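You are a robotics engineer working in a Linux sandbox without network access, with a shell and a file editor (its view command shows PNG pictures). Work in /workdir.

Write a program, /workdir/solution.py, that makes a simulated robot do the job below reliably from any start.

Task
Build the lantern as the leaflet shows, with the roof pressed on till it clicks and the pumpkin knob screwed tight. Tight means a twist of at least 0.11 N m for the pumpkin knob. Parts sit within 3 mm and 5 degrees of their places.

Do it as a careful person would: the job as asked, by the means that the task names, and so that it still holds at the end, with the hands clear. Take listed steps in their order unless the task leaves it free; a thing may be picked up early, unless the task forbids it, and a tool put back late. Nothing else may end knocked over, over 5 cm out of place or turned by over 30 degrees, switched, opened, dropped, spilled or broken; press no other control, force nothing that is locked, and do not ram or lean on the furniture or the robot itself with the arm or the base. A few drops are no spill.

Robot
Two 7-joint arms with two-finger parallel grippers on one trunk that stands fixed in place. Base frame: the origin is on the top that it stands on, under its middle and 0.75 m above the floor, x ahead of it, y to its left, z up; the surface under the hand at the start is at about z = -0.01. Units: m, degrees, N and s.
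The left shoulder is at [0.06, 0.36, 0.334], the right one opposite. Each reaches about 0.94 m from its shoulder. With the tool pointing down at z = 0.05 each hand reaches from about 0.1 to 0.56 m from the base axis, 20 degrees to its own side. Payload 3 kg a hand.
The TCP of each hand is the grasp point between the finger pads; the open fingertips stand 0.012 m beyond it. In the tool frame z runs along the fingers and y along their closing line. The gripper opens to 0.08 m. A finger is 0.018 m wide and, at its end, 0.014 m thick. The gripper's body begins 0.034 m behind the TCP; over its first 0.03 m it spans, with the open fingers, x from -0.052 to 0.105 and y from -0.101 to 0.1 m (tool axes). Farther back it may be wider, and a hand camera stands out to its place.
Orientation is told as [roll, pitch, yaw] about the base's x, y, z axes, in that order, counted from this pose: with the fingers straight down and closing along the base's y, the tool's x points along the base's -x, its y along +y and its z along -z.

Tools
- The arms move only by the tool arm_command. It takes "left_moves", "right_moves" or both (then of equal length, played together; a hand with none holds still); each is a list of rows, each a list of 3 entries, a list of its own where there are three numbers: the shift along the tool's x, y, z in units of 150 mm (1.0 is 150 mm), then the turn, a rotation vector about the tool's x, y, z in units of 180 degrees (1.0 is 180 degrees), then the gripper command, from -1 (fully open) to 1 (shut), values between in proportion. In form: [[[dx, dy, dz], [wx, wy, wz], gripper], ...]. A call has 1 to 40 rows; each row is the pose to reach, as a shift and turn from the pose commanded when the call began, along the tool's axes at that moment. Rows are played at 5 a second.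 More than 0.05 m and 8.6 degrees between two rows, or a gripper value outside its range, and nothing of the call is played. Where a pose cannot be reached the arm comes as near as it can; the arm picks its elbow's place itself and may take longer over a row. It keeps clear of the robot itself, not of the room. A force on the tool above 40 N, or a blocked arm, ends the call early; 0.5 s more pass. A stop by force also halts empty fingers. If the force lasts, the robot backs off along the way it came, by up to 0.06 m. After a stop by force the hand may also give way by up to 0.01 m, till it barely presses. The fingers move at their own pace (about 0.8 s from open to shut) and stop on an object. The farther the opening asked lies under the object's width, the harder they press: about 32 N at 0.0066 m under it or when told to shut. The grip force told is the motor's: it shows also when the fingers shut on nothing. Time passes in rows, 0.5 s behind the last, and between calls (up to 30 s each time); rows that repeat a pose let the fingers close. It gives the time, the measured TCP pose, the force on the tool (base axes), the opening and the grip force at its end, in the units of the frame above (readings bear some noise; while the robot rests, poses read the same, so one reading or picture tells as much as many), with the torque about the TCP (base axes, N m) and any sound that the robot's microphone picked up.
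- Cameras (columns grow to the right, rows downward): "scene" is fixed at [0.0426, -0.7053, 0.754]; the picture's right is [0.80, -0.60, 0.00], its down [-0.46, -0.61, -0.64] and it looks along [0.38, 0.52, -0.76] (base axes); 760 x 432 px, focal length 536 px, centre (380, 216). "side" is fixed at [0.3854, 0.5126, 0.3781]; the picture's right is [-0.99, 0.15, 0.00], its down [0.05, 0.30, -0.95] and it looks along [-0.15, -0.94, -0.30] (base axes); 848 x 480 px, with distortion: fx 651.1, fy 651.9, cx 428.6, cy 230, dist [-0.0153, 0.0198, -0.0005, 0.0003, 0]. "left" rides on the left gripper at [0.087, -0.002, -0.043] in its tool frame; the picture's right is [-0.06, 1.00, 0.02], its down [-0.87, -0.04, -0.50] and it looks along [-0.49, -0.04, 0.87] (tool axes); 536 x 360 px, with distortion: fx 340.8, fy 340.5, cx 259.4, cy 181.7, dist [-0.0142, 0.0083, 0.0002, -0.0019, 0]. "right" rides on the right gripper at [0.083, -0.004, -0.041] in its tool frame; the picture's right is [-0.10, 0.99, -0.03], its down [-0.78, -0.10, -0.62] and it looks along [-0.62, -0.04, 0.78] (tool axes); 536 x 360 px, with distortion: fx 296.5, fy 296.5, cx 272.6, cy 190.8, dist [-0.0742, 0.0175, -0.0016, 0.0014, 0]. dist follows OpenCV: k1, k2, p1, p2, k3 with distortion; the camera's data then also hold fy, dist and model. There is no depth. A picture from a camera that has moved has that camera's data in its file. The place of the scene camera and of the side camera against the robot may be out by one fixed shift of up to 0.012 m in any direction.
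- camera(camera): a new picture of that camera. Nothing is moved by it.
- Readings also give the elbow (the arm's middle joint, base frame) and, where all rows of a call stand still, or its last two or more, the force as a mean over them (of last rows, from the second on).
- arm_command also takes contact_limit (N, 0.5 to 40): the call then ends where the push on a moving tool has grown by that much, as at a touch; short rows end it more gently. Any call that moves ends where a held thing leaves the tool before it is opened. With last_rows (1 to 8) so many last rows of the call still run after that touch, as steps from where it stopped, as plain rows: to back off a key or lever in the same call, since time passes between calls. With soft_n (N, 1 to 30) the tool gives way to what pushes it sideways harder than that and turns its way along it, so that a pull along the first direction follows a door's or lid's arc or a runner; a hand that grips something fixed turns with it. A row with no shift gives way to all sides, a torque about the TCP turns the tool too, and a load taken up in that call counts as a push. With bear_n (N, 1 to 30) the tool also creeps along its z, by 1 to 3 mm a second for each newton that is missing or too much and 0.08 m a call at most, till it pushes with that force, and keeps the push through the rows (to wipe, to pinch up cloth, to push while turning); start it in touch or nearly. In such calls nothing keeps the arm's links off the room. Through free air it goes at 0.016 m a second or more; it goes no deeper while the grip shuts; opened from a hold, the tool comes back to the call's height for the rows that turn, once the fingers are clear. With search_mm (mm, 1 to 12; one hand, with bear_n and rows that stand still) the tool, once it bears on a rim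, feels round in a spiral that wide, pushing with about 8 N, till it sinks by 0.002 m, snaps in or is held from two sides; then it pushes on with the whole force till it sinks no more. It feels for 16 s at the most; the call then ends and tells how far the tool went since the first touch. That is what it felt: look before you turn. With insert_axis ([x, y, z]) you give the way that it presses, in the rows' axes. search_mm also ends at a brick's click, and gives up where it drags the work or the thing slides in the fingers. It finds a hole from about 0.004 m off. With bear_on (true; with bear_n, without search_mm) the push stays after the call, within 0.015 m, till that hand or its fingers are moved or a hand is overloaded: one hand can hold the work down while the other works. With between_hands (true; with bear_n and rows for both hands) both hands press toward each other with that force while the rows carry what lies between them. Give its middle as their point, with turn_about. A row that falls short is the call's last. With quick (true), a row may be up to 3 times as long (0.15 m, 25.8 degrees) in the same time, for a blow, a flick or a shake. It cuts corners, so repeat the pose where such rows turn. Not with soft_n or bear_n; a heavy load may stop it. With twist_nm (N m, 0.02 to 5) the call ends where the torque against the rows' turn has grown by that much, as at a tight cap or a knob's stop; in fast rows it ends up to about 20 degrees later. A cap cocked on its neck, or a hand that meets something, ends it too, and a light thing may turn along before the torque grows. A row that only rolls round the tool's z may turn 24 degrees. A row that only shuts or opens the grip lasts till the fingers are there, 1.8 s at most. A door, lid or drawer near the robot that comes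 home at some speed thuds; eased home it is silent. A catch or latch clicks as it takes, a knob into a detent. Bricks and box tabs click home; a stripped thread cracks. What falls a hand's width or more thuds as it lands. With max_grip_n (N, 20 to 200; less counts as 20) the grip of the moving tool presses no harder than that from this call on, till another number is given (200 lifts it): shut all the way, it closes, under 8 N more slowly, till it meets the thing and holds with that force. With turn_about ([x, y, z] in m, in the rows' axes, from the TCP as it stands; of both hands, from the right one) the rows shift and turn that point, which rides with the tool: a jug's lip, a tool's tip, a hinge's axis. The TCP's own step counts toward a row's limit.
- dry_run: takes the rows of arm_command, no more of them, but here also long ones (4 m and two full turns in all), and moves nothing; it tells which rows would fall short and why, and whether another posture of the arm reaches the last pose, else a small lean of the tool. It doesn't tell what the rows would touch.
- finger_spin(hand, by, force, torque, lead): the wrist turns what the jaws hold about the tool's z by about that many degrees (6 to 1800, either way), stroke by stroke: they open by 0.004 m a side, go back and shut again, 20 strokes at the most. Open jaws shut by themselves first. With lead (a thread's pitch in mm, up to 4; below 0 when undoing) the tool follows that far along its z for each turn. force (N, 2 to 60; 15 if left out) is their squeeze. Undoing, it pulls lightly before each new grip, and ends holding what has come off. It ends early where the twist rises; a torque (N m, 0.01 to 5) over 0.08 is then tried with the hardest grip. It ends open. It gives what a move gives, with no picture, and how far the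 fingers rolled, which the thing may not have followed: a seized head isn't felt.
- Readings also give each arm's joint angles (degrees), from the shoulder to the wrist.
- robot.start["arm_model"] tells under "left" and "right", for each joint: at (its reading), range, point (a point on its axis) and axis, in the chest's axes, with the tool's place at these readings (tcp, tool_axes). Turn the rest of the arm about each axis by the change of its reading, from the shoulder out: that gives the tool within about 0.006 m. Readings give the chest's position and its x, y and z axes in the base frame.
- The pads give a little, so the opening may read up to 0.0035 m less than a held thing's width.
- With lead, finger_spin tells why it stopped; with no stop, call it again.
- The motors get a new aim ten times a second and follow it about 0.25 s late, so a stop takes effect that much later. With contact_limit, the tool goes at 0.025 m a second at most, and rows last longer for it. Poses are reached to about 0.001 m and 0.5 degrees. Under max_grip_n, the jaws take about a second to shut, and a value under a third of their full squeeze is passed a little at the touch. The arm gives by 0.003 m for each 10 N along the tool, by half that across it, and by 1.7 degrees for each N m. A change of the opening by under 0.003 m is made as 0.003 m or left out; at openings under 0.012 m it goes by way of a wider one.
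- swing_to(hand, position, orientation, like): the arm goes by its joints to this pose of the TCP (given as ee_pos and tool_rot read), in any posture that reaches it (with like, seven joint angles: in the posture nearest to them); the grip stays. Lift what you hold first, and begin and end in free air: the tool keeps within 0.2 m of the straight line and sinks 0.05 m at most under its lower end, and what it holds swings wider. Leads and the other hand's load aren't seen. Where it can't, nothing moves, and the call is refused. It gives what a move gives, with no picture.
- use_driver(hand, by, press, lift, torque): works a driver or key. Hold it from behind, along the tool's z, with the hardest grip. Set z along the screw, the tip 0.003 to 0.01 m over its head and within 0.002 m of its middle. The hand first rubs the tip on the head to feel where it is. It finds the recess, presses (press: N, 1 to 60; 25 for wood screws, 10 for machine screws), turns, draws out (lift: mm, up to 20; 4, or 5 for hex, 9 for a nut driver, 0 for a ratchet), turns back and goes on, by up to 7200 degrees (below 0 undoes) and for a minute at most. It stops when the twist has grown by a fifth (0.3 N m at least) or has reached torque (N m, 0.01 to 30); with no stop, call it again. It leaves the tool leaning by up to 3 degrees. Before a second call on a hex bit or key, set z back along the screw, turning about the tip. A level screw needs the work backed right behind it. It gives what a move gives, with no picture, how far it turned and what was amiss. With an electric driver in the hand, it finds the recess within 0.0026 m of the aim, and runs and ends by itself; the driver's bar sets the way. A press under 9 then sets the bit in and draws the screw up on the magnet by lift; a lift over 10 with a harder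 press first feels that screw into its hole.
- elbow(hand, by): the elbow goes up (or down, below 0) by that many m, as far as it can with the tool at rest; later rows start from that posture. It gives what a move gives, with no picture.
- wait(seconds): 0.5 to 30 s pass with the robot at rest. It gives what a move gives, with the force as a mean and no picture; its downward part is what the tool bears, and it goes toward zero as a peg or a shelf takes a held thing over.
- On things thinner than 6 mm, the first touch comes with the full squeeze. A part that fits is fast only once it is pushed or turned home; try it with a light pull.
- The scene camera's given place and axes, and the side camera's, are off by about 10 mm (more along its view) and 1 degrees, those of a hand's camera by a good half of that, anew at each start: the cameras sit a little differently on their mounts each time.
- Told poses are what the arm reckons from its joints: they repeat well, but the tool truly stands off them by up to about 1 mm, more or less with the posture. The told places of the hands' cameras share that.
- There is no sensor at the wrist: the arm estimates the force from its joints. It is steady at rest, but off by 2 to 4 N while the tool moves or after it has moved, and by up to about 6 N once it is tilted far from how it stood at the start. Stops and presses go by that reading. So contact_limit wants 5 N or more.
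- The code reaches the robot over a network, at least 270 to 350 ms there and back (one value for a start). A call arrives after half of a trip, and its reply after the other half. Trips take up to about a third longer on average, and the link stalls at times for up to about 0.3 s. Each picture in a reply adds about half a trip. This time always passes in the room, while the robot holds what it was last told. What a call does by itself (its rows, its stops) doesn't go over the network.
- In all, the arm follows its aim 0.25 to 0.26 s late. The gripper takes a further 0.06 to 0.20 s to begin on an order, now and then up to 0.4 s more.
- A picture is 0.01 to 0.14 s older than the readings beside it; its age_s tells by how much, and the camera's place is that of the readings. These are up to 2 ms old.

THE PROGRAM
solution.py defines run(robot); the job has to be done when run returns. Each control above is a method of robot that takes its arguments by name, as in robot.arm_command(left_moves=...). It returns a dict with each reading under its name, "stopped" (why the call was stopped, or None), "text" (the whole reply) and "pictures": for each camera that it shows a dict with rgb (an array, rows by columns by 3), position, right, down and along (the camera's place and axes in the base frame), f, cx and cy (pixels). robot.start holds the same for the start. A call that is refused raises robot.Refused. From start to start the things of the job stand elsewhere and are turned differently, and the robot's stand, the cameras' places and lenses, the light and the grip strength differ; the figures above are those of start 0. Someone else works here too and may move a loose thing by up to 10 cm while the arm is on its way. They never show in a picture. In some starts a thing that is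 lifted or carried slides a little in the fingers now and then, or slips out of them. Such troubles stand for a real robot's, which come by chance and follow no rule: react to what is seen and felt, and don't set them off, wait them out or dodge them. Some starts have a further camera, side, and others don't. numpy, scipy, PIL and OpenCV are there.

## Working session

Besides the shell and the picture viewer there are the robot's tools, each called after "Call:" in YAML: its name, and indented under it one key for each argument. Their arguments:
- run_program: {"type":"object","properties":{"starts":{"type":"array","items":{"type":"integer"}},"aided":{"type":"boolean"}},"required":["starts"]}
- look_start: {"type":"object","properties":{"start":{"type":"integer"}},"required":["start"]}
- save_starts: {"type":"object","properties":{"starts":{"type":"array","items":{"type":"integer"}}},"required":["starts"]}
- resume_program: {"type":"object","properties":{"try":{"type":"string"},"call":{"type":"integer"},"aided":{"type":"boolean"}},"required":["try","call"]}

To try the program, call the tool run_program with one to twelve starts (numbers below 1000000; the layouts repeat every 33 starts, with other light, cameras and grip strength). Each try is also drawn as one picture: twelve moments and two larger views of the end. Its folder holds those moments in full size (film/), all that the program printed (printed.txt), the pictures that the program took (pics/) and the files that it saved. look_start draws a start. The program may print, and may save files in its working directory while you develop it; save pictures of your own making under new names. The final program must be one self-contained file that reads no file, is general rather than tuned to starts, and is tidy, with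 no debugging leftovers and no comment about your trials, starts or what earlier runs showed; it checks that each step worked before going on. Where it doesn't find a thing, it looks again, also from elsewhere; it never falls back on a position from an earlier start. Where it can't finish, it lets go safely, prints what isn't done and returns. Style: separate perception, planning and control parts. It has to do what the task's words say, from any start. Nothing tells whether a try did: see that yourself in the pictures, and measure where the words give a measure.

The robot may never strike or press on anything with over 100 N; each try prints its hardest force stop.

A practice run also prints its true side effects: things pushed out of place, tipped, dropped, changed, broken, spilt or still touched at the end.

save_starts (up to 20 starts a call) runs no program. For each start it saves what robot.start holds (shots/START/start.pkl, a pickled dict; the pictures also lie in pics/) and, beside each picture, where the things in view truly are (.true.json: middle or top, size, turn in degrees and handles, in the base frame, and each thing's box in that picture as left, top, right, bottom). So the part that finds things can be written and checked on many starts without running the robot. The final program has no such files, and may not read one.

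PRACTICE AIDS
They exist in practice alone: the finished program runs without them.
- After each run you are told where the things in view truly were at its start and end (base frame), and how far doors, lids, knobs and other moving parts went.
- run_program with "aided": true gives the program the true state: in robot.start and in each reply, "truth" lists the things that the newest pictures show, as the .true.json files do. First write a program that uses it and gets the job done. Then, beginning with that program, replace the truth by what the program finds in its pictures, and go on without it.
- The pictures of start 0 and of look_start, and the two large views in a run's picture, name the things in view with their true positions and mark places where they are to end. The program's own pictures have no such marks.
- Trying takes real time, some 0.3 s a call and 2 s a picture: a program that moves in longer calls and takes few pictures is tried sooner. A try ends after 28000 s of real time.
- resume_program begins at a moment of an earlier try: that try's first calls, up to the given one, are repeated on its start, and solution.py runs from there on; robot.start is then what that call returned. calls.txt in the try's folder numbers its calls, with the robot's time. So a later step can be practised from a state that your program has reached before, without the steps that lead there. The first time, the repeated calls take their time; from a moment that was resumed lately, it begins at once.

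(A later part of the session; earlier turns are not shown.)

```bash
cd /workdir && cat src/00_head.py src/10_shapes.py src/12_parts.py src/15_robot.py src/30_space.py
```

```text
"""Builds the toy lantern: candle, four panes, roof and pumpkin knob.

The file has four parts: geometry, perception, planning and control.
Lengths are in metres and angles in radians, except where the robot is spoken to.
"""
import itertools
from collections import namedtuple
from contextlib import suppress

import cv2
import numpy as np
from scipy import ndimage
from scipy.optimize import linear_sum_assignment
from scipy.spatial import ConvexHull, cKDTree
from scipy.spatial.transform import Rotation

# ======================================================================================
# GEOMETRY
# ======================================================================================

MM = 0.001
DEG = np.pi / 180
HANDS = ("left", "right")
UP = np.array([0.0, 0.0, 1.0])
TOOL_DOWN = np.diag([-1.0, 1.0, -1.0])
TABLE = np.array([(-0.1, -1.0), (0.7, 0.5)])  # the corners of the area that is searched
FENCE = np.array([(-0.4, -1.0), (0.62, 0.9)])  # the arms stay in here, clear of the walls
TALLEST = 0.28  # no thing on the table is higher


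def other(hand):
    return HANDS[1 - HANDS.index(hand)]


def wrap(angle, period=2 * np.pi):
    return (angle + period / 2) % period - period / 2


def unit(v):
    return v / np.maximum(np.linalg.norm(v, axis=-1, keepdims=True), 1e-12)


def ramp(x, zero, one):
    return np.clip((x - zero) / (one - zero), 0, 1)


def turn(axis, angle):
    """Rotation matrices about coordinate axis 0, 1 or 2; the angle may be an array."""
    c, s = np.cos(angle), np.sin(angle)
    i, j = (axis + 1) % 3, (axis + 2) % 3
    rot = np.zeros(np.shape(angle) + (3, 3))
    rot[..., axis, axis] = 1
    rot[..., i, i], rot[..., j, j], rot[..., i, j], rot[..., j, i] = c, c, -s, s
    return rot


def rot_exp(vector):
    return Rotation.from_rotvec(vector).as_matrix()


def rot_log(rot):
    return Rotation.from_matrix(rot).as_rotvec()


def pose(position=(0, 0, 0), rot=np.eye(3)):
    """4 x 4 poses from positions and rotations."""
    position, rot = np.asarray(position, float), np.asarray(rot, float)
    out = np.zeros(np.broadcast_shapes(position.shape[:-1], rot.shape[:-2]) + (4, 4))
    out[..., :3, :3], out[..., :3, 3], out[..., 3, 3] = rot, position, 1
    return out


def inverse(p):
    rot = np.swapaxes(p[..., :3, :3], -1, -2)
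    return pose(-(rot @ p[..., :3, 3:])[..., 0], rot)


def apply(p, points):
    return np.asarray(points) @ p[:3, :3].T + p[:3, 3]


def shifted(p, shift):
    """The pose moved along the base's axes."""
    return pose(p[..., :3, 3] + shift, p[..., :3, :3])


def nudge(step):
    """The pose for a step of three shifts and a rotation vector."""
    return pose(step[:3], rot_exp(step[3:]))


def blend(a, b, share):
    """The pose that share of the way from a to b."""
    step = inverse(a) @ b
    return a @ nudge(share * np.append(step[:3, 3], rot_log(step[:3, :3])))


def upright(x, y, z, yaw=0.0):
    return pose((x, y, z), turn(2, yaw))


def yaw_of(p):
    return np.arctan2(p[1, 0], p[0, 0])


def lean_of(p):
    return np.arccos(np.clip(p[2, 2], -1, 1))


def gap(a, b):
    """Distance and angle between two poses."""
    return (np.linalg.norm(a[:3, 3] - b[:3, 3]),
            np.linalg.norm(rot_log(a[:3, :3].T @ b[:3, :3])))


def thinned(points, cell):
    return points[np.unique(np.round(points[:, :3] / cell), axis=0, return_index=True)[1]]


class Solid:
    """A convex piece of a part. Its faces across y lose their colour when seen flatter than the gloss angle."""

    def __init__(self, colour, corners, gloss=0.0):
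        self.colour, self.corners, self.gloss = colour, np.asarray(corners, float), gloss
        self.breadth = np.median(np.ptp(self.corners, axis=0))
        hull = ConvexHull(self.corners)
        self.planes = np.unique(hull.equations.round(7), axis=0)
        self.facets, self.normals = self.corners[hull.simplices], hull.equations[:, :3]
        self.middle = (self.corners.min(0) + self.corners.max(0)) / 2
        face, k = np.nonzero(hull.neighbors > np.arange(len(hull.simplices))[:, None])
        sides = np.stack([hull.equations[face], hull.equations[hull.neighbors[face, k]]], 1)
        ends = np.stack([hull.simplices[face, (k + 1) % 3], hull.simplices[face, (k + 2) % 3]], 1)
        bent = (sides[:, 0, :3] * sides[:, 1, :3]).sum(1) < 1 - 1e-7
        self.sides, self.edges = sides[bent], self.corners[ends[bent]]

    def outline(self, eye, spacing):
        """Points of the outline as seen from the eye, and the outward direction at each."""
        facing = self.sides @ np.append(eye, 1) / np.linalg.norm(self.edges.mean(1) - eye, axis=1)[:, None]
        shown = facing > np.sin(self.gloss) * abs(self.sides[..., 1])
        rim = shown.sum(1) == 1
        start, along = self.edges[rim, 0], self.edges[rim, 1] - self.edges[rim, 0]
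        normal = np.cross(along, unit(start - eye))
        length = np.linalg.norm(normal, axis=1)
        normal = unit(normal) * np.sign((normal * self.sides[rim][~shown[rim], :3]).sum(1))[:, None]
        marks = np.arange(spacing / 2, length.sum(), spacing)
        edge = np.searchsorted(np.cumsum(length), marks).clip(0, len(length) - 1)
        share = 1 - (np.cumsum(length)[edge] - marks) / length[edge]
        return start[edge] + share[:, None] * along[edge], normal[edge]

    def skin(self, spacing=0.004):
        """Points all over the surface."""
        axes = [np.linspace(low, high, int((high - low) / spacing) + 2)
                for low, high in zip(self.corners.min(0), self.corners.max(0))]
        points = np.stack(np.meshgrid(*axes), -1).reshape(-1, 3)
        height = (points @ self.planes[:, :3].T + self.planes[:, 3]).max(1)
        return np.vstack([self.corners, points[(height < 0.2 * spacing) & (height > -0.8 * spacing)]])

    def patches(self, count, rng):
        """Random points that stand for equal shares of the surface, and their normals."""
        areas = np.linalg.norm(np.cross(*np.swapaxes(np.diff(self.facets, axis=1), 0, 1)), axis=1)
        chosen = np.searchsorted(np.cumsum(areas), (np.arange(count) + 0.5) * areas.sum() / count)
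        return (rng.dirichlet((1, 1, 1), (count, 1)) @ self.facets[chosen])[:, 0], self.normals[chosen]

    def entry(self, eye, points):
        """Where the rays to the points enter the solid, as a share of the way (inf: nowhere)."""
        height = self.planes @ np.append(eye, 1)
        rate = (points - eye) @ self.planes[:, :3].T + 1e-15
        share = -height / rate
        first = np.where(rate < 0, share, 0).max(1)
        last = np.where(rate > 0, share, np.inf).min(1)
        return np.where(first < last, first, np.inf)


class Shape:
    """A part as a set of solids. Its origin is the middle of its foot, with z up."""

    def __init__(self, *solids):
        self.solids = solids
        corners = np.vstack([s.corners for s in solids])
        self.low, self.high = corners.min(0), corners.max(0)
        self.middle = (self.low + self.high) / 2
        self.skin = np.vstack([s.skin() for s in solids])
        self.balls = np.insert(thinned(self.skin, 0.012), 3, 0.01, axis=1)
        self.radius = np.linalg.norm(corners - self.middle, axis=1).max()

    def first_hit(self, eye, points):
        """For each ray: the share of the way at which it meets the shape (inf: nowhere), and the colour there."""
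        shares = np.full((len(self.solids), len(points)), np.inf)
        near = np.linalg.norm(np.cross(unit(points - eye), self.middle - eye), axis=1) < self.radius
        if near.any():
            shares[:, near] = [s.entry(eye, points[near]) for s in self.solids]
        return shares.min(0), np.array([s.colour for s in self.solids])[shares.argmin(0)]

    def hides(self, eye, points):
        return self.first_hit(eye, points)[0] < 1

    def outline(self, eye, spacing, rim, others=()):
        """The visible colour borders: points, outward directions and the colours inside.

        Each of the other shapes around comes with this shape's pose in its frame.
        """
        solids = [s for s in self.solids if s is self.solids[0] or s.breadth > 3.5 * rim]
        pieces = [s.outline(eye, spacing) for s in solids]
        points, outward = (np.vstack(x) for x in zip(*pieces))
        colours = np.concatenate([np.full(len(p[0]), s.colour) for p, s in zip(pieces, solids)])
        shown, shapes = np.ones(len(points), bool), [(self, pose())] * (len(self.solids) > 1) + list(others)
        for shape, relative in others:
            inside = (points - 0.3 * rim * outward)[shown]
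            shown[shown] = ~shape.hides(apply(relative, eye), apply(relative, inside))
        for distance in (0.05 * rim, rim) * bool(shapes):
            beside = (points + distance * outward)[shown]
            shares, behind = np.stack([shape.first_hit(apply(relative, eye), apply(relative, beside))
                                       for shape, relative in shapes], 1)
            share, behind = shares.min(0), np.choose(shares.argmin(0), behind)
            shown[shown] = np.isinf(share) | ((share > 0.98) & (behind != colours[shown]))
        return points[shown], outward[shown], colours[shown]


def block(colour, xs, ys, zs, yaw=0.0, gloss=0.0):
    return Solid(colour, np.array(list(itertools.product(xs, ys, zs))) @ turn(2, yaw).T, gloss)


def turned(colour, profile, sides=32):
    """A solid of revolution from (radius, height) pairs."""
    angles = np.arange(sides) * 2 * np.pi / sides
    return Solid(colour, [(r * np.cos(a), r * np.sin(a), z) for r, z in profile for a in angles])


def squared(colour, profile):
    """A solid with a square section from (half width, height) pairs."""
    return Solid(colour, [(x * w, y * w, z) for w, z in profile for x in (-1, 1) for y in (-1, 1)])


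BLACK, GLOSSY, STEEL, ORANGE, YELLOW, GREEN, PURPLE, CREAM, GOLD, WOOD, VIVID = range(11)
FLOOR, RING_TOP, POST_TOP, SLOT, ROOF_SEAT = 0.014, 0.0205, 0.092, 0.048, 0.085
BOSS_TOP, STUD_TOP = 0.0534, 0.062
PANE_HALF, PANE_TOP = 0.0445, 0.077
HOLDER_SLOTS = [pose((0, y, 0.007)) for y in (-0.069, -0.023, 0.023, 0.069)]

# In the leaflet's order, which also runs clockwise round the frame as seen from above.
PANES = {"yellow pane": YELLOW, "purple pane": PURPLE, "green pane": GREEN, "orange pane": ORANGE}

WIDTHS = {"candle": 0.038, "roof": 0.035, "knob": 0.03, **dict.fromkeys(PANES, 0.003)}  # where the fingers go

# A dark spot of each pane's picture, as (x, z), where a pane that is upside down would be clear.
# The cobweb looks the same both ways up.
MOTIFS = {"yellow pane": (0.02, 0.021), "purple pane": (0.019, 0.047),
          "green pane": (0, PANE_TOP / 2), "orange pane": (0.004, 0.019)}

# Where each part belongs, in the order of the work: (the part that takes it, its pose there).
SEATS = {"candle": ("frame", pose(FLOOR * UP)),
         **{name: ("frame", pose(rot=turn(2, -k * np.pi / 2)) @ pose((0, SLOT, FLOOR))) for k, name in enumerate(PANES)},
         "roof": ("frame", pose(ROOF_SEAT * UP)), "knob": ("roof", pose(BOSS_TOP * UP))}


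def frame_shape():
    solids = [squared(BLACK, [(0.058, 0), (0.058, FLOOR - MM), (0.057, FLOOR)]),
              turned(GOLD, [(0.0235, RING_TOP - 0.3 * MM), (0.0235, RING_TOP)], 48),
              turned(BLACK, [(0.0195, RING_TOP), (0.0195, RING_TOP + 0.01 * MM)], 48)]
    post, inner, rib, wall = (0.045, 0.055), (0.0415, 0.046), (0.0415, 0.051), (0.05, 0.055)
    solids += [block(BLACK, xs, ys, (FLOOR, POST_TOP - 0.3 * MM), yaw) for yaw in np.arange(4) * np.pi / 2
               for xs, ys in ((post, post), (inner, inner), (rib, wall), (wall, rib))]
    return Shape(*solids)


SHAPES = {
    "frame": frame_shape(),
    "holder": Shape(block(WOOD, (-0.04, 0.04), (-0.088, 0.088), (0, 0.018))),
    "roof": Shape(squared(GLOSSY, [(0.061, 0), (0.061, 0.0095), (0.02, 0.033)]),
                  turned(GLOSSY, [(0.0178, 0.033), (0.0178, BOSS_TOP - 0.002), (0.0162, BOSS_TOP)]),
                  turned(STEEL, [(0.0025, BOSS_TOP), (0.0025, STUD_TOP)], 16)),
    "candle": Shape(turned(CREAM, [(0.019, 0), (0.019, 0.055)], 48),
                    turned(GOLD, [(0.002, 0.053), (0.0045, 0.06), (0.0007, 0.071)], 12)),
    "knob": Shape(turned(ORANGE, [(0.0157 * np.cos(a), 0.013 + 0.012 * np.sin(a))
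                                  for a in np.linspace(-1.2, 1.2, 9)], 24),
                  turned(ORANGE, [(0.0098, 0), (0.0098, 0.006)], 24),
                  turned(GREEN, [(0.0026, 0.022), (0.0021, 0.029)], 12)),
    **{name: Shape(block(colour, (-PANE_HALF, PANE_HALF), (-0.0015, 0.0015), (0, PANE_TOP), gloss=16 * DEG))
       for name, colour in PANES.items()},
}
FULL_HOLDER = Shape(Solid(VIVID, SHAPES["holder"].solids[0].corners),
                    *(Solid(VIVID, apply(slot, SHAPES["green pane"].solids[0].corners)) for slot in HOLDER_SLOTS))


def beads(start, end, radius, count):
    """A row of balls (x, y, z, radius)."""
    return np.column_stack([np.linspace(start, end, count), np.full(count, radius)])


def carried(poses, balls):
    """The balls as they lie under each of the poses."""
    centres = balls[:, :3] @ np.swapaxes(poses[..., :3, :3], -1, -2) + poses[..., None, :3, 3]
    return np.concatenate([centres, np.broadcast_to(balls[:, 3:], centres.shape[:-1] + (1,))], -1)


def between(first, second):
    """The least gap between two sets of balls."""
    least, a = np.inf, first[..., :3]
    for some in np.array_split(second, second.shape[-2] // 16 + 1, axis=-2):
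        b = np.swapaxes(some[..., :3], -1, -2)
        squares = (a * a).sum(-1)[..., None] + (b * b).sum(-2)[..., None, :] - 2 * a @ b
        least = np.minimum(least, (np.sqrt(abs(squares)) - first[..., 3:] - some[..., None, :, 3]).min((-1, -2)))
    return least


def ball_depth(balls, eye, directions):
    """How far the rays run from the eye before they meet a ball (inf: never)."""
    centres = balls[:, :3] - eye
    along = directions @ centres.T
    inside = balls[:, 3] ** 2 - (centres ** 2).sum(1) + along ** 2
    entry = along - np.sqrt(inside.clip(0))
    return np.where((inside > 0) & (entry > 0.01), entry, np.inf).min(-1)


def tool_pose(reading, hand):
    rot = Rotation.from_euler("xyz", reading[hand + "_tool_rot"], degrees=True).as_matrix()
    return pose(reading[hand + "_ee_pos"], rot @ TOOL_DOWN)


def camera_pose(picture):
    axes = np.stack([picture["right"], picture["down"], picture["along"]], axis=1)
    return pose(picture["position"], Rotation.from_matrix(axes).as_matrix())


POLE = np.vstack([beads((0, 0, 0.12), (-0.25, 0, 0.9), 0.033, 22),
                  beads((-0.24, -0.04, 0.97), (-0.24, 0.04, 0.97), 0.16, 2)])
POLE_FOOT = Shape(turned(BLACK, [(0.06, 0), (0.047, 0.08)]), block(BLACK, (-0.11, 0.068), (-0.04, 0.04), (0.1, 0.124)))
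TRUNK = np.vstack([POLE, beads((0, 0, 0.015), (0, 0, 0.075), 0.06, 3),
                   beads((0.04, 0, 0.11), (-0.08, 0, 0.11), 0.042, 4)])


class Arm(Kinematics):
    """An arm with its body as balls. The links are the right arm's; the left arm is its mirror image."""

    LINKS = [np.vstack(rows) for rows in (
        [beads((0, -0.075, 0), (0, -0.02, 0), 0.06, 2)],
        [beads((0, 0, 0.02), (0, -0.012, 0.077), 0.065, 2), beads((0, -0.07, 0.03), (0, -0.18, 0), 0.062, 3)],
        [beads((0, 0, -0.1), (0.04, 0.03, -0.04), 0.06, 2), beads((0.08, 0.02, 0), (0.078, 0.058, 0), 0.06, 2)],
        [beads((0, 0, 0.02), (0, 0, 0.06), 0.056, 2), beads((-0.05, 0.04, 0.025), (-0.082, 0.1, 0), 0.06, 2)],
        [beads((0, 0, -0.22), (0, 0.035, -0.18), 0.056, 2), beads((0, 0.075, -0.14), (0, 0.09, -0.05), 0.04, 3),
         beads((0, 0.04, 0), (0, 0.08, 0), 0.053, 2)],
        [beads((0, 0, 0.008), (0.045, 0, 0), 0.053, 2), beads((0.088, 0.035, 0), (0.088, -0.015, 0), 0.05, 2)])]
    LINK_BALLS = sum(map(len, LINKS))
    FOOT = np.vstack([beads((0, 0, -0.22), (0, 0, -0.04), 0.062, 6), beads((0, 0, -0.3), (0, 0, -0.26), 0.072, 2),
                      beads((-0.09, 0, -0.3), (-0.04, 0, -0.3), 0.082, 2)])
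    KEEP_OUT = beads((0.005, 0.007, -0.266), (0.005, 0.007, -0.208), 0.092, 2)
    HAND = np.vstack([beads((-0.008, -0.09, -0.046), (-0.008, 0.09, -0.046), 0.013, 13),
                      beads((0.008, -0.09, -0.046), (0.008, 0.09, -0.046), 0.013, 13),
                      beads((0, -0.078, -0.078), (0, 0.078, -0.078), 0.031, 7),
                      beads((0, 0, -0.105), (0, 0, -0.14), 0.047, 2),
                      beads((0, 0.045, -0.127), (0, 0.068, -0.125), 0.027, 2),
                      beads((-0.042, -0.012, -0.054), (-0.042, 0.012, -0.054), 0.0125, 2),
                      beads((-0.038, 0, -0.068), (-0.038, 0, -0.074), 0.02, 2)])
    ROUGH_HAND = np.vstack([beads((0, -0.06, -0.07), (0, 0.06, -0.07), 0.052, 3),
                            beads((0, -0.03, -0.01), (0, 0.03, -0.01), 0.028, 2),
                            beads((0.05, 0, -0.07), (0.095, 0, -0.055), 0.028, 2),
                            beads((0, 0, -0.13), (0, 0.04, -0.125), 0.05, 2)])

    def __init__(self, hand, start):
        super().__init__(hand, start)
        self.outward = np.sign(self.shoulder[1])
        self.body = [balls * np.where(np.arange(4) == 1 + k % 2, -self.outward, 1) for k, balls in enumerate(self.LINKS)]
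        self.bracket = inverse(tool_pose(start, hand)) @ camera_pose(start["pictures"][hand])
        camera = apply(self.bracket, (0, 0, -0.015))
        self.hand = np.vstack([self.HAND, beads((0.04, 0, -0.08), camera, 0.012, 4), beads(camera, camera, 0.023, 1)])
        self.foot = carried(pose(self.shoulder), self.FOOT)
        self.keep_out = carried(pose(self.shoulder), self.KEEP_OUT)
        self.plate = block(BLACK, (-0.16, 0.095), (-0.095, 0.095), (-MM, 0)).skin(0.008) + self.shoulder * (1, 1, 0)

    def gripper(self, opening):
        """The balls of the hand and its fingers, in the tool's frame."""
        tip, root = opening / 2 + 0.007, opening / 2 + 0.013
        return np.vstack([self.hand] + [rows for side in (-1, 1) for rows in (
            beads((0, side * tip, 0.003), (0, side * tip, -0.007), 0.0095, 2),
            beads((0, side * root, -0.018), (0, side * root, -0.03), 0.014, 2))])

    @staticmethod
    def guard(opening):
        """The hand as the robot reckons it when it keeps it out of the balls round the arms' feet."""
        tip = opening / 2 + 0.005
        return np.vstack([(0.076, 0, -0.074, 0.034), (-0.027, 0, -0.06, 0.028),
                          beads((0, -0.085, -0.046), (0, 0.085, -0.046), 0.022, 2),
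                          beads((0, -tip, -0.003), (0, tip, -0.003), 0.019, 2)])

    def balls(self, q, hand=ROUGH_HAND):
        """The balls of the moving links from the shoulder out, then those given for the hand."""
        frames = self.frames(q)
        return np.concatenate([carried(frames[..., i, :, :], balls) for i, balls in enumerate(self.body)]
                              + [carried(frames[..., 7, :, :], hand)], axis=-2)


# ======================================================================================
# PLANNING
# ======================================================================================

def crowding(room, least, plenty):
    """A cost that is 0 with plenty of room, 1 with the least, and infinite below that."""
    return np.where(room < least, np.inf, ramp(room, plenty, least) ** 2)


def best_of_each(index, cost, count):
    """Positions of the cheapest finite entries for each value of the index."""
    order = np.lexsort((cost, index))
    rank = np.arange(len(order)) - np.searchsorted(index[order], index[order])
    return order[(rank < count) & np.isfinite(cost[order])]


def joint_steps(start, end, step=3 * DEG):
    return np.linspace(start, end, int(abs(end - start).max() / step) + 2)


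class Space:
    """Where one arm can go with its load, among points on the things and fixed balls of the robot."""

    PLENTY = 0.04

    def __init__(self, arm, opening, load, points, level, fixed, keep_out):
        self.arm, self.level, self.fixed, self.keep_out = arm, level, fixed, keep_out
        self.tool_balls, self.guard = np.vstack([arm.gripper(opening), *load]), arm.guard(opening)
        self.tree = cKDTree(points, balanced_tree=False)
        self.top = points[:, 2].max(initial=level)

    def gaps(self, balls):
        """The gap between each ball and the table with the things on it. The fingertips may graze the table."""
        gaps = np.minimum(balls[..., 2] - balls[..., 3] - self.level + 0.002 * (balls[..., 3] < 0.01), self.PLENTY)
        low = balls[..., 2] - balls[..., 3] < self.top + self.PLENTY
        for chosen in (low & (balls[..., 3] < 0.025), low & (balls[..., 3] >= 0.025)):
            if chosen.any():
                near = balls[chosen]
                distance = self.tree.query(near[:, :3], eps=0.02,
                                           distance_upper_bound=near[:, 3].max() + self.PLENTY)[0]
                gaps[chosen] = np.minimum(gaps[chosen], distance - near[:, 3])
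        return gaps

    def hand_room(self, tools):
        """The gap round the hand. The small balls are the fingertips, which need less of it."""
        balls = carried(tools, self.tool_balls)
        return np.min([(self.gaps(balls) * np.where(balls[..., 3] < 0.01, 3, 1)).min(-1),
                       between(balls, np.vstack([self.fixed, self.arm.foot])),
                       2 * between(carried(tools, self.guard), self.keep_out)], axis=0)

    def arm_room(self, q):
        """The gap between the links and everything else, the arm's own hand included."""
        balls = self.arm.balls(q)
        links = balls[..., :Arm.LINK_BALLS, :]
        shoulder, forearm, wrist = links[..., :7, :], links[..., 15:, :], balls[..., 20:, :]
        return np.min([self.gaps(links[..., 7:, :]).min(-1), between(links, self.fixed),
                       between(forearm, np.vstack([self.arm.foot, self.keep_out])),
                       between(wrist, shoulder),
                       (np.minimum(balls[..., :2] - FENCE[0], FENCE[1] - balls[..., :2])
                        - balls[..., 3:]).min((-1, -2))], axis=0)

    def awkwardness(self, q, roll=0.0):
        """The cost of a posture by itself; the last joint is to have that much roll to spare."""
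        margins = np.minimum(q - self.arm.low, self.arm.high - q)
        margins[..., 6] -= roll
        return (crowding(margins, 1.5 * DEG, 20 * DEG).sum(-1) + crowding(-q[..., 3], 33 * DEG, 60 * DEG)
                + 0.25 * (q[..., 2] ** 2 + q[..., 4] ** 2) + 0.2 * ramp(margins[..., 6], 90 * DEG, 0))

    def reach(self, tracks, roll=0.0):
        """The cost of each track of tool poses, and the postures along it."""
        room = self.hand_room(tracks[:, -1])
        room[room > 0] = self.hand_room(tracks[room > 0]).min(1)
        crowded = 2 * crowding(room, 0.002, 0.025)
        live = np.flatnonzero(np.isfinite(crowded))
        index, q = self.arm.solve(tracks[live, -1])
        eased = best_of_each(index, abs(q[:, 4]), 1)
        q = np.vstack([q, self.arm.untwisted(q[eased], tracks[live[index[eased]], -1])])
        index, cost = live[np.append(index, index[eased])], self.awkwardness(q, roll)
        costs, best = np.full(len(tracks), np.inf), np.zeros(tracks.shape[:2] + (7,))
        plain, rest = best_of_each(index, cost, 14), best_of_each(index, cost, 200)
        for tried in (plain, np.setdiff1d(rest, plain)[::2]):
            tried = tried[np.isinf(costs[index[tried]])]
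            found, costs[found], best[found] = self._trace(tracks, index[tried], q[tried], roll)
        return costs + crowded, best

    def _trace(self, tracks, index, q, roll):
        """Follows the tracks back from postures at their ends: the index, cost and postures of the best for each."""
        postures, cost = np.repeat(q[:, None], tracks.shape[1], axis=1), np.zeros(len(q))
        for k in reversed(range(tracks.shape[1])):
            q, reached = self.arm.follow(postures[:, k], tracks[index, k])
            here = self.awkwardness(q, roll) + crowding(self.arm_room(q), 0.012, self.PLENTY)
            postures[:, :k + 1], cost = q[:, None], np.maximum(cost, np.where(reached, here, np.inf))
            kept = best_of_each(index, cost, 6 if k else 1)
            index, cost, postures = index[kept], cost[kept], postures[kept]
        return index, cost, postures

    def swing_room(self, q):
        return np.minimum(self.arm_room(q), self.hand_room(self.arm.tool(q)))

    def route(self, start, goal, rng, avoided=()):
        """Postures to swing through, past the avoided ones and ending with the goal; None where no way is found."""
        ends = np.array([start, goal])
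        end_rooms = self.swing_room(ends) - 0.002

        def clear(q):
            away = np.linalg.norm(q[:, None] - ends, axis=2)
            wide = [np.linalg.norm(q - bad, axis=1) > 0.5 * np.linalg.norm(bad - ends, axis=1).min() for bad in avoided]
            return np.all([self.swing_room(q) >= np.minimum((end_rooms + 0.03 * away).min(1), 0.025), *wide], axis=0)

        def joined(a, b):
            q = joint_steps(a, b)
            return bool(clear(q[len(q) // 8::len(q) // 4 + 1]).all() and clear(q).all())

        if joined(start, goal):
            return [goal]
        low, high = self.arm.low + 10 * DEG, self.arm.high - 10 * DEG
        high[3] = -45 * DEG
        outbound, inbound = [], []
        for scatter in (10, 15, 20, 25, 30, 40, 50, 60):
            stops = start + rng.random((60, 1)) * (goal - start) + rng.normal(0, scatter * DEG, (60, 7))
            stops = stops.clip(low, high)
            stops = stops[clear(stops)]
            for stop in sorted(stops, key=lambda q: np.linalg.norm(q - ends, axis=1).sum()):
                leaves, arrives = joined(start, stop), joined(stop, goal)
                if leaves and arrives:
                    return [stop, goal]
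                pairs = [(stop, q) for q in inbound[-8:]] * leaves + [(q, stop) for q in outbound[-8:]] * arrives
                for pair in pairs:
                    if joined(*pair):
                        return [*pair, goal]
                outbound += [stop] * leaves
                inbound += [stop] * arrives
        return None


def looking(eyes, target, downs):
    """Camera poses at the eyes that face the target, with the picture's down as near as can be to downs."""
    along = unit(target - eyes)
    right = unit(np.cross(downs, along))
    return pose(eyes, np.stack([right, np.cross(along, right), along], axis=-1))


def survey_poses(arm, phase):
    """Tool poses on a zigzag round the arm's foot, from the middle outward, looking down; each phase has its own."""
    bearings = arm.outward * (np.linspace(-75, 93, 13) + 5 * (phase // 2 % 3)) * DEG
    radial = turn(2, bearings)[:, :, 0]
    outer = ((np.arange(len(bearings)) + phase) % 2)[:, None]
    foot = arm.shoulder * (1, 1, 0)
    eyes, targets = foot + (0.26 + 0.07 * outer) * radial + 0.48 * UP, foot + (0.29 + 0.24 * outer) * radial
    over_table = (targets[:, 1] > TABLE[0, 1]) & (targets[:, 1] < TABLE[1, 1])
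    return looking(eyes, targets, radial)[over_table] @ inverse(arm.bracket)
```

```bash
cd /workdir && cat t18.py t5lib.py lib.py ed.py par; cat exp/dev.py exp/res.py; ls exp runs
```

```text
"""t18.py SCENE... : next plan at last state"""
from t5lib import *
for a in sys.argv[1:]:
    pl=any_scene(a); sc=pl.scene; sc.caution=float(a[0]!="r"); name="knob" if a=="r20" else next(n for n in SEATS if sc.belief.parents[n]!=SEATS[n][0]); t=time.time()
    d=lambda m: m and desc(m)+' w%d'%(m.width/MM)
    print(a,name,sc.belief.parents[name],'trouble %.1f'%pl.trouble(name),'retr',d(pl.retrieve(name)),'seat',d(pl.transfer(name,None,sc.seat(name))),'%.0fs'%(time.time()-t),end=' ')
    m=pl.shove(name); print('shove',m and (m.name,d(m),((m.place-sc.place(m.name))[:2,3]/MM).round()),'%.0fs'%(time.time()-t),flush=True)
import lib; from lib import *
ON_TABLE=play("frame","table",pose()); exec(open("/workdir/exp/res.py").read())
def truth_scene(n):
    S=pickle.load(open(f'shots/{n}/start.pkl','rb')); T=truth(n); D={t['name']:t for t in T}
    sc=Scene(); z=D['lantern frame']['foot_top_z'][0]; b=sc.belief; b.poses['table']=pose((0,0,z))
    for k,v in TN.items():
        if v in D: b.put(k,'table',upright(*D[v]['centre'][:2],.007*(k in PANES),D[v]['yaw']*DEG),ON_TABLE)
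    pp=np.array([b.poses[k][:3,3] for k in PANES]); b.put('holder','table',upright(*pp.mean(0)[:2],0,yaw_of(b.poses['green pane'])),ON_TABLE)
    for k in PANES:
        l=inverse(b.poses['holder'])@b.poses[k]; b.put(k,'holder',min(HOLDER_SLOTS,key=lambda s:abs(s[1,3]-l[1,3])),ON_TABLE)
    sc.homes={k:b.place(k)[:3,3] for k in b.children('table')}
    P=[]
    for t in T:
        if t['name'] in TN.values(): continue
        s=np.array(t['size'])/2; X=upright(*t['centre'][:2],z,t['yaw']*DEG)
        if 'leaflet' in t['name']: P.append(apply(X,[(x,-.0965-.004+h*.577,h) for x in np.arange(-.215,.215,.008) for h in np.arange(0,.28,.007)]))
        else: P.append(apply(X,block(0,(-s[0],s[0]),(-s[1],s[1]),(0,min(.165,2*(t['foot_top_z'][1]-z)))).skin(.008)))
    sc.clutter=np.pad(np.vstack(P),((0,0),(0,1))); sc.mapped=True; sc.missing=[]
    return Planner({h:Arm(h,S) for h in HANDS},sc)
def desc(m):
    return '%s%.1f'%(m.hand[0].upper(),m.cost)+''.join(' %s%.0f'%(k,v) for k,v,e in(('t',np.arcsin(m.grasp[2,0])/DEG,1),('r',np.arcsin(m.grasp[2,1])/DEG,1),('s',m.grasp[0,3]/MM,9),('q',np.ndim(m.postures) and m.postures[-1,4]/DEG,30)) if abs(v)>e)
def seat(name,first=0):
    if name in PANES: return pose(rot=turn(2,(first-list(PANES).index(name))*np.pi/2))@pose((0,SLOT,FLOOR))
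    return pose((0,0,{'candle':FLOOR,'roof':ROOF_SEAT,'knob':ROOF_SEAT+BOSS_TOP}[name]))
def state_scene(s,k=-1):
    d=rundir(str(s)); F,S=pickle.load(open(d+'/fits.pkl','rb')); st=[x for x in S if len(x[2]['clutter'])][k][2]; sc=Scene(); restore(sc,st)
    sc.serial=itertools.count(10000); S0=pickle.load(open(d+'/log.pkl','rb'))[0][2]
    return Planner({h:Arm(h,S0) for h in HANDS},sc)
def any_scene(a): return state_scene(a[1:],0 if a[0]=='f' else -1) if a[0] in 'sf' else truth_scene(int(a))
_any=any_scene
def any_scene(a):
    if a[0]!='r': return _any(a)
    d=rundir(a[1:]); F,S=pickle.load(open(d+'/fits.pkl','rb'))
    pl=state_scene(a[1:]) if S else truth_scene(int(a[1:])); P,faces,T=pickle.load(open(f'/tmp/raw{a[1:]}.pkl','rb')); z=pl.scene.level()
    t=T['limb holder']; X=upright(*t['centre'][:2],z,t['yaw']*DEG)
    arms=[apply(X,[(x,y,.08+(x+.01)*1.7*(x>-.01)) for x in np.arange(-.03,.025,.003)]) for y in (-.005,.005,.039,.049)]
    P=np.vstack([P]+arms); pl.scene.clutter=np.pad(np.vstack([faces]+[P+np.outer(P[:,2]-z,UP)*s for s in(-.6,-.4,-.2,0)]),((0,0),(0,1))); return pl
import os; os.environ['OMP_NUM_THREADS']='1'; os.environ['OPENBLAS_NUM_THREADS']='1'
import glob,pickle,sys,time
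for f in sorted(glob.glob('/workdir/src/*.py')): exec(compile(open(f).read(),f,'exec'))
from mont import mont
from lay import truth
np.set_printoptions(suppress=True,linewidth=220,precision=4)
def load(run):
    L=pickle.load(open(glob.glob(f'/workdir/runs/{int(run):03d}_*')[0]+'/log.pkl','rb'))
    for n,k,r in L:
        if isinstance(r,dict):
            for p in (r.get('pictures') or {}).values():
                if p['rgb'].ndim==1: p['rgb']=cv2.imdecode(p['rgb'],1)
    return L
def startno(run): return int(glob.glob(f'/workdir/runs/{int(run):03d}_*')[0].split('start')[1])
def load(run):
    d=run if '/' in str(run) else sorted(glob.glob(f'/workdir/runs/*{run}'))[-1]
    L=pickle.load(open(d+'/log.pkl','rb'))
    for n,k,r in L:
        if isinstance(r,dict):
            for p in (r.get('pictures') or {}).values():
                if p['rgb'].ndim==1: p['rgb']=cv2.imdecode(p['rgb'],1)
    return L
TN={'frame':'lantern frame','roof':'lantern roof','candle':'battery candle','knob':'pumpkin knob','holder':'pane holder',**{k:k for k in PANES}}
class Fake:
    def __init__(s,st): s.start=st
def views_of(L,limit=99):
    rig=Rig(Fake(L[0][2])); sc=Scene(); V=[]; T={}
    for n,k,r in L[1:]:
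        if not isinstance(r,dict): continue
        if 'left_ee_pos' in r: rig.reading=r
        if n=='camera':
            for t in r.get('truth') or []: T.setdefault(t['name'],t)
            h=k['camera']; p=r['pictures'][h]; B=rig.arms[h].bracket; V.append(View(p,h,sc.stand(h,rig.joints(h),camera_pose(p)@inverse(B)),B,rig.balls(),{}))
            if len(V)>=limit: break
    return rig,sc,V,T
def draw(b,v,names=None,s=2):
    im=cv2.resize((v.light**(1/2.2)*150).clip(0,255).astype(np.uint8)[...,::-1],None,fx=s,fy=s,interpolation=cv2.INTER_CUBIC)
    for n in names or b.parts():
        if not in_view(b,v,n): continue
        o=visible_outline(b,v,n)
        if not len(o[0]): continue
        r,w,_,_=edge_terms(b,v,n,o,2)
        for a,x,c in zip(v.project(b.camera(v),apply(b.place(n),o[0]))[0],r,w): cv2.circle(im,tuple((a*s+(s-1)/2).round().astype(int)),1,(0,255,0) if abs(x)<1.2 and c>.15 else (0,0,255),-1)
    return im
DEBUG=lambda *a: None
def rundir(run): return run if '/' in run else sorted(glob.glob(f'/workdir/runs/*_start{run}'))[-1]
def looks(d,every=1):
    """(call, belief, view, truth) for all looks of a run"""
    L=load(d); F,S=pickle.load(open(d+'/fits.pkl','rb')); rig=Rig(Fake(L[0][2])); F={f[0]:f for f in F}
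    for n,f in list(F.items())[::every]:
        if len(f[3])>2: continue
        b=Belief(f[1],f[2],np.zeros((6*len(f[1]),)*2))
        for j,(h,st) in enumerate(f[3]):
            k=n-len(f[3])+1+j; rig.reading=[r for c,_,r in L[:k] if isinstance(r,dict) and 'left_ee_pos' in r][-1]
            yield k,b,View(L[k][2]['pictures'][h],h,st,rig.arms[h].bracket,rig.balls(),b.places()),L[k][2].get('truth')
def rundir(run):
    if '/' in run: return run
    if '_' in run: return glob.glob('/workdir/runs/%03d_start%s'%(int(run.split('_')[0]),run.split('_')[1]))[0]
    return [d for d in sorted(glob.glob(f'/workdir/runs/*_start{run}')) if os.path.exists(d+'/fits.pkl') and 'find frame' in open(d+'/printed.txt').read(15000)][-1]
import glob
def _find(a):
    hits=[f for f in glob.glob('/workdir/src/*.py')+['/workdir/exp/dev.py'] for _ in range(open(f).read().count(a))]
    if len(hits)!=1: print('EDIT FAILED',len(hits),repr(a[:90])); return None,None
    return hits[0],open(hits[0]).read()
def sub(a,b):
    f,s=_find(a)
    if f: open(f,'w').write(s.replace(a,b))
def span(a,z,b):
    f,s=_find(a)
    if f:
        i=s.index(a); j=s.find(z,i+1) if z else len(s)
        if j<0: print('EDIT FAILED end',repr(z)); open('/tmp/lost.txt','w').write(b); return
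        open(f,'w').write(s[:i]+b+s[j:])
    else: open('/tmp/lost.txt','w').write(b)
#!/bin/bash
# par SCRIPT args... : runs the script once per arg, two at a time
s=$1; shift; echo $@ | tr ' ' '\n' | timeout 570 xargs -P2 -I{} sh -c "python3 $s {} 2>&1 | grep -v '\^\^' | tail -${N:-6} | cut -c1-${W:-400} > /tmp/par_{}.txt"; for n in $@; do cat /tmp/par_$n.txt; done


import pickle, time, traceback
np.set_printoptions(suppress=True,linewidth=220,precision=4)
class Spy:
    def __init__(s,r):
        s.r=r; s.start=r.start; s.Refused=r.Refused; s.log=[('start',{},r.start)]; s.fits=[]; s.states=[]; s.t0=time.process_time(); s.truth=r.start.get('truth')
    def __getattr__(s,n):
        def f(**k):
            try: r=getattr(s.r,n)(**k)
            except s.r.Refused as e:
                s.log.append((n,k,str(e))); print('  #',n,'REFUSED',str(e)[:300]); raise
            s.log.append((n,k,r)); h=k.get('hand') or k.get('camera') or ('left' if 'left_moves' in k else 'right' if 'right_moves' in k else None)
            if r.get('truth'): s.truth=r['truth']
            extra={a:b for a,b in r.items() if not a.startswith(('left_','right_','chest','left joints','right joints')) and a not in('text','pictures','truth','time','stops so far') and b}
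            if n=='camera': print('  #%d'%(len(s.log)-1),n,h,'cpu %.0f'%(time.process_time()-s.t0))
            elif n=='dry_run': print('  #%d'%(len(s.log)-1),n,h,extra)
            elif h: print('  #%d'%(len(s.log)-1),n,h,r['time'],r[h+'_ee_pos'],r[h+'_tool_rot'],'q',np.round(r[h+'_joint angles']).astype(int),('dq %.0f'%abs(np.subtract(k['like'],r[h+'_joint angles'])).max() if 'like' in k else ''),'F',r[h+'_contact_force'],r[h+'_torque'][2],'g',r[h+'_gripper_width'],r[h+'_gripper_force'],extra or '')
            elif extra: print('  #%d'%(len(s.log)-1),n,extra)
            return r
        return f
def DEBUG(kind,*a):
    n=len(SPY.log)-1
    if kind=='update':
        views,b,tally,names=a
        print('  update',' '.join('%s%s=%s'%('*'*(p in names),p.split()[0],'+'.join('%d/%d~%d'%tuple(c) for c in (t if len(t)<3 else [t.sum(0)]))) for p,t in tally.items() if t[:,1].sum()>10 or p in names))
        SPY.fits.append((n,dict(b.poses),dict(b.parents),[(v.hand,v.stance) for v in views]))
    elif kind=='find': print('  find',a[0],np.sort(a[1])[::-1][:4].round(2))
    elif kind=='plan': print('  PLAN',a[0],[m and (m.hand,m.name.split()[0],round(float(m.cost),1),round(m.width/MM),(m.grasp[:3,3]/MM).round().tolist(),m.grasp[:3,2].round(1).tolist(),(m.postures[-1]/DEG).round().astype(int).tolist()) for m in a[1:]])
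    elif kind=='slip':
        sc=a[1].scene; SPY.wait(seconds=1.5); r=SPY.camera(camera='scene')
        T=[t for t in (r.get('truth') or []) if t['name'].endswith({'knob':'pumpkin knob'}.get(a[0],a[0]))]
        print('SLIP',a[0],(sc.belief.place(a[0])[:3,3]/MM).round()); print('  truth',T[:1])
    elif kind=='step':
        print('STEP',a[0],'at',n,'cpu %.0f'%(time.process_time()-SPY.t0)); s=a[1].scene
        SPY.states.append((n,a[0],dict(poses=dict(s.belief.poses),parents=dict(s.belief.parents),cov=s.belief.cov.copy(),stances=dict(s.stances),clutter=s.clutter,homes=dict(s.homes),done=list(a[1].done),missing=list(s.missing),fallen=set(s.fallen),held_width=s.held_width,fast=set(a[1].fast))))
    else: print('  '+kind,*[(x/MM).round(2).tolist() if isinstance(x,np.ndarray) else x for x in a])
_run=run
def run(robot):
    global SPY
    SPY=Spy(robot)
    try: _run(SPY)
    except Exception: print('CRASH',traceback.format_exc())
    finally:
        for n,k,r in SPY.log:
            if isinstance(r,dict):
                for p in (r.get('pictures') or {}).values():
                    if p['rgb'].ndim==3: p['rgb']=cv2.imencode('.jpg',p['rgb'],[cv2.IMWRITE_JPEG_QUALITY,95,cv2.IMWRITE_JPEG_SAMPLING_FACTOR,cv2.IMWRITE_JPEG_SAMPLING_FACTOR_444])[1].ravel()
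        pickle.dump(SPY.log,open('log.pkl','wb')); pickle.dump((SPY.fits,SPY.states),open('fits.pkl','wb')); print(' '*4000)

def restore(sc,st):
    sc.belief=Belief(st['poses'],st['parents'],st['cov']); sc.stances,sc.homes=dict(st['stances']),dict(st['homes']); c=st['clutter']; sc.clutter=np.pad(c,((0,0),(0,4-c.shape[1]))); sc.serial=itertools.count(10000)
    sc.mapped=len(c)>0; sc.missing=list(st.get('missing',[])); sc.fallen=set(st.get('fallen',[])); sc.held_width=st.get('held_width',WIDTHS[(sc.belief.children('grip')+['knob'])[0]])
def resumed(robot,d,call):
    L=pickle.load(open(f'/workdir/runs/{d}/log.pkl','rb')); F,S=pickle.load(open(f'/workdir/runs/{d}/fits.pkl','rb'))
    robot.start={**L[0][2],**{k:v for k,v in robot.wait(seconds=.5).items() if k.endswith('_width')}}; SPY.log[0]=('start',{},robot.start); B=Builder(robot); B.rig.rest(); B.rig.aim={h:B.rig.tool(h) for h in HANDS}
    st=[s for s in S if s[0]<=call][-1][2]; restore(B.scene,st); B.done=st['done']; B.fast=st.get('fast',set())
    for h in filter(B.scene.held,HANDS): B.rig.opening[h]=0
    return B
def T(name):
    t=[t for t in SPY.camera(camera='scene').get('truth',[])+SPY.camera(camera='left').get('truth',[]) if t['name']==name]; print('TRUTH',t[:1]); return t[0] if t else None
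exp:
base.py
dev.py
e1.py
e2.py
e3.py
fit2.py
k1.py
k4.py
quiet.py
res.py
s1.py
s2.py
swingtest.py
x1.py
x2.py

runs:
010_start2
011_start0
012_start100
012_start103
012_start105
012_start109
012_start111
012_start116
012_start117
012_start122
012_start125
012_start128
013_start0
014_start0
015_start0
016_start0
017_start0
018_start2
019_start0
019_start1
019_start2
019_start3
019_start5
019_start6
019_start7
019_start8
022_start0
022_start1
022_start2
022_start3
022_start5
022_start6
022_start7
022_start8
023_start0
023_start6
024_start6
025_start0
025_start10
025_start11
025_start12
025_start13
025_start3
025_start4
025_start6
025_start8
025_start9
026_start14
026_start15
026_start16
026_start17
026_start18
026_start19
026_start20
026_start21
026_start22
026_start23
026_start24
026_start25
027_start1
027_start2
027_start26
027_start27
027_start28
027_start29
027_start3
027_start30
027_start31
027_start32
027_start5
027_start7
028_start28
029_start28
030_start28
031_start28
032_start2
```

```bash
cd /workdir && cat src/40_rig.py src/42_mover.py
```

```text
# ======================================================================================
# CONTROL
# ======================================================================================

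class Setback(Exception):
    """A step did not work out; another attempt may."""


class NoWay(Setback):
    """An arm cannot get to where it should go."""


class Rig:
    """The robot's calls, in poses and metres."""

    GIVE = 0.0003  # metres for each newton along the tool

    def __init__(self, robot):
        self.robot, self.reading, self.clicked = robot, robot.start, False
        self.arms = {hand: Arm(hand, robot.start) for hand in HANDS}
        self.aim = {hand: self.tool(hand) for hand in HANDS}
        self.opening = {hand: self.width(hand) for hand in HANDS}

    def tool(self, hand):
        return tool_pose(self.reading, hand)

    def joints(self, hand):
        return self.arms[hand].from_reading(self.reading[hand + "_joint angles"])

    def width(self, hand):
        return self.reading[hand + "_gripper_width"]

    def force(self, hand):
        return np.array(self.reading[hand + "_contact_force"])

    def twist(self, hand):
        return self.reading[hand + "_torque"][2]

    def balls(self):
        return np.vstack([TRUNK] + [rows for hand, arm in self.arms.items()
                                   for rows in (arm.foot, arm.balls(self.joints(hand), arm.gripper(self.width(hand))))])

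    def rest(self, seconds=0.5):
        self.reading = self.robot.wait(seconds=seconds)

    def picture(self, hand):
        return self.robot.camera(camera=hand)["pictures"][hand]

    def _rows(self, hand, poses, step, hold):
        here, axes = self.aim[hand], self.aim[hand][:3, :3]
        rows, last, grip = [], np.zeros(6), float(np.clip(1 - self.opening[hand] / 0.04, -1, 1))
        for target in poses:
            move = np.append((target[:3, 3] - here[:3, 3]) @ axes, rot_log(axes.T @ target[:3, :3]))
            count = max(np.linalg.norm((move - last)[:3]) / step, np.linalg.norm((move - last)[3:]) / (8 * DEG))
            rows += list(np.linspace(last, move, int(count) + 2)[1:])
            last = move
        return {hand + "_moves": [[(row[:3] / 0.15).tolist(), (row[3:] / np.pi).tolist(), grip]
                                  for row in rows + [last] * hold]}

    def _call(self, control, **arguments):
        try:
            return control(**arguments)
        except self.robot.Refused as refusal:
            raise Setback(f"the robot refused: {refusal}") from None

    def can_go(self, hand, *poses):
        reply = self._call(self.robot.dry_run, **self._rows(hand, poses, 0.02, 0))
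        return not any("fall short" in key for key in reply)

    def go(self, hand, *poses, step=0.012, hold=1, **options):
        """Moves the tool in straight lines through the poses. Returns why it stopped early, if it did."""
        self.reading = self._call(self.robot.arm_command, **self._rows(hand, poses, step, hold), **options)
        self.clicked |= any(sound in str(self.reading.get("heard")) for sound in ("snap", "click"))
        stopped = self.reading["stopped"] or next((key for key in self.reading if "out of reach" in key), None)
        self.aim[hand] = self.tool(hand) if stopped else poses[-1]
        return stopped

    def grip(self, hand, opening):
        self.opening[hand] = opening
        self.go(hand, self.aim[hand])

    def swing(self, hand, stops):
        """Moves the joints straight through the postures. Returns the posture that it could not pass, if any."""
        arm, path = self.arms[hand], [self.joints(hand)]
        for stop in stops:
            path += list(np.linspace(path[-1], stop, int(abs(stop - path[-1])[:6].max() / (70 * DEG)) + 2)[1:])
        for last, q in zip(path, path[1:]):
            tool = arm.tool(q)
            angles = Rotation.from_matrix(tool[:3, :3] @ TOOL_DOWN).as_euler("xyz", degrees=True)
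            try:
                self.reading = self.robot.swing_to(hand=hand, position=tool[:3, 3].tolist(),
                                                   orientation=angles.tolist(), like=arm.to_reading(q).tolist())
            except self.robot.Refused:
                return (last + q) / 2
            self.aim[hand] = self.tool(hand)
            if self.reading["stopped"]:
                raise Setback(f"a swing fell short: {self.reading['stopped']}")
            if gap(self.tool(hand), tool)[0] > 0.01 or abs(self.joints(hand) - q)[[1, 3, 5]].max() > 12 * DEG:
                return (last + q) / 2
            self.aim[hand] = tool
        return None


class Mover:
    """Brings the arms from posture to posture, clear of the things and of each other."""

    def __init__(self, rig, scene, planner):
        self.rig, self.scene, self.planner = rig, scene, planner
        self.rng = np.random.default_rng(0)

    def note(self, hand):
        self.scene.stand(hand, self.rig.joints(hand), self.rig.tool(hand))

    def space(self, hand):
        for side in filter(self.scene.held, HANDS):
            self.note(side)
        return self.planner.space(hand, self.rig.width(hand), self.rig.joints(other(hand)))

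    def draw_back(self, hand):
        """Takes the hand up or back in a straight line, if that gives it more room."""
        rig, space, here = self.rig, self.space(hand), self.rig.aim[hand]
        slanted = turn(2, np.arange(8) * np.pi / 4) @ unit(np.array([1.0, 0, 1]))
        ways, lengths = np.vstack([UP, unit(UP - here[:3, 2]), -here[:3, 2], slanted]), np.arange(13) * 0.01
        tools = shifted(here, ways[:, None] * lengths[:, None]).reshape(-1, 4, 4)
        q, reached = space.arm.follow(np.tile(rig.joints(hand), (len(tools), 1)), tools)
        room = space.swing_room(q).reshape(len(ways), -1)
        fine = (reached & (space.arm.margin(q) > DEG) & (q[:, 3] < -30 * DEG)).reshape(room.shape)
        fine = np.cumprod(fine & (room > min(room[0, 0] - 0.004, 0.01)), axis=1) > 0
        merit = np.minimum(room, 0.03) - 0.02 * lengths
        merit[-len(slanted):] -= 0.008
        best = np.where(fine, merit, -1).argmax()
        if best % len(lengths):
            rig.go(hand, tools[best], hold=0)

    def _swing(self, hand, goal):
        rig, avoided = self.rig, []
        while abs(goal - rig.joints(hand)).max() > DEG:
            self.draw_back(hand)
            route = self.space(hand).route(rig.joints(hand), goal, self.rng, avoided) if len(avoided) < 3 else None
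            if route is None:
                return False
            avoided.append(rig.swing(hand, route))
            if avoided[-1] is None:
                break
        return True

    def park(self, hand, other_postures):
        """Rests the arm where it leaves room for these postures of the other."""
        parks = self.planner.resting_postures(hand, self.rig.joints(hand), other_postures)
        return any(self._swing(hand, q) for q in parks[self.space(hand).swing_room(parks) > 0.015][:3])

    def travel(self, hand, postures):
        """Swings to the first of the postures, with the other arm clear of them all."""
        rig, neighbour = self.rig, other(hand)
        for attempt in range(3):
            if attempt == 2:
                self.park(hand, np.vstack([rig.joints(neighbour), self.planner.parks[neighbour]]))
            if attempt:
                clear = self.park(neighbour, np.vstack([postures, rig.joints(hand)]))
            else:
                clear = self.planner.room_between(hand, postures, rig.joints(neighbour)[None])[0] > 0.06
            if clear and self._swing(hand, postures[0]):
                return
        raise NoWay(f"the {hand} arm finds no way")

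    def visit(self, hand, postures):
        """Swings to the first of the postures to which there is a way, while the other arm stays."""
        return any(self._swing(hand, q) for q in postures)


class Watcher:
    """Points the hands' cameras at things and passes the pictures on to the scene."""

    def __init__(self, mover):
        self.mover, self.rig, self.scene, self.planner = mover, mover.rig, mover.scene, mover.planner
        self.phases = itertools.count()

    def views(self, *hands):
        rig, views = self.rig, []
        rig.rest()
        for hand in hands:
            picture, bracket = rig.picture(hand), rig.arms[hand].bracket
            stance = self.scene.stand(hand, rig.joints(hand), camera_pose(picture) @ inverse(bracket))
            views.append(View(picture, hand, stance, bracket, rig.balls(), self.scene.belief.places()))
        return views

    def look(self, hands, *names):
        """Measures the parts afresh. Returns those that are not where they should be."""
        views = self.views(*hands)
        self.scene.age()
        return self.scene.update(views, names)

    def sweep(self):
        """Pictures of the whole table from above."""
        views, phase = [], next(self.phases)
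        for hand, order in (("right", 1), ("left", -1)):
            if not self.scene.held(hand):
                tools = survey_poses(self.rig.arms[hand], phase)[::order, None]
                costs, postures = self.planner.space(hand, 0.08).reach(tools)
                for track in postures[np.isfinite(costs)]:
                    with suppress(NoWay):
                        self.mover.travel(hand, track)
                        views += self.views(hand)
        return views

    def survey(self):
        """Finds all that is missing and maps what else stands on the table."""
        scene, views = self.scene, self.sweep()
        needed = [name for name in scene.belief.children("table") if name != "holder" or scene.belief.children(name)]
        for name in scene.update(views, needed):
            scene.miss(name)
        for name in list(scene.missing):
            scene.search(views, name)
        if scene.missing:
            raise Setback("not found: " + ", ".join(scene.missing))
        scene.update(views, [])
        bodies = np.vstack([TRUNK] + [arm.foot for arm in self.rig.arms.values()])
        if not any(map(scene.held, HANDS)):
            scene.clutter, scene.mapped = map_clutter(scene.belief, views, bodies, self.mover.rng), True
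        scene.age()

    def aim(self, hand, targets, distance, wish, other_postures=()):
        """Brings the hand's camera to where it sees the targets; the other arm stays. Tells whether it could."""
        others = np.array([*other_postures, self.rig.joints(other(hand))])
        return self.mover.visit(hand, self.planner.viewpoints(hand, self.rig.joints(hand), others, targets, distance, wish))

    def relocate(self, name):
        """Finds a thing again that has moved: from above its last place, from the sides, then everywhere."""
        scene, rig, views, used = self.scene, self.rig, [], [-UP]
        last = scene.belief.place(name)[:3, 3]
        targets = last + turn(2, np.arange(4) * np.pi / 2) @ (0.05, 0, 0.05)
        hands = sorted((hand for hand in HANDS if not scene.held(hand)),
                       key=lambda hand: np.linalg.norm(rig.tool(hand)[:3, 3] - last))
        for hand in (hands[0], hands[0], hands[-1], hands[-1]):
            self.mover.park(other(hand), rig.joints(hand)[None])
            if self.aim(hand, targets, 0.36, lambda out: 6 * (1 - out[:, 2]) + 6 * ramp((out @ np.transpose(used)).max(1), 0.8, 1)):
                views += self.views(hand)
                used.append(unit(scene.belief.camera(views[-1])[:3, 3] - last))
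                if len(views) > 1 and scene.search(views, name):
                    return
        self.survey()
```

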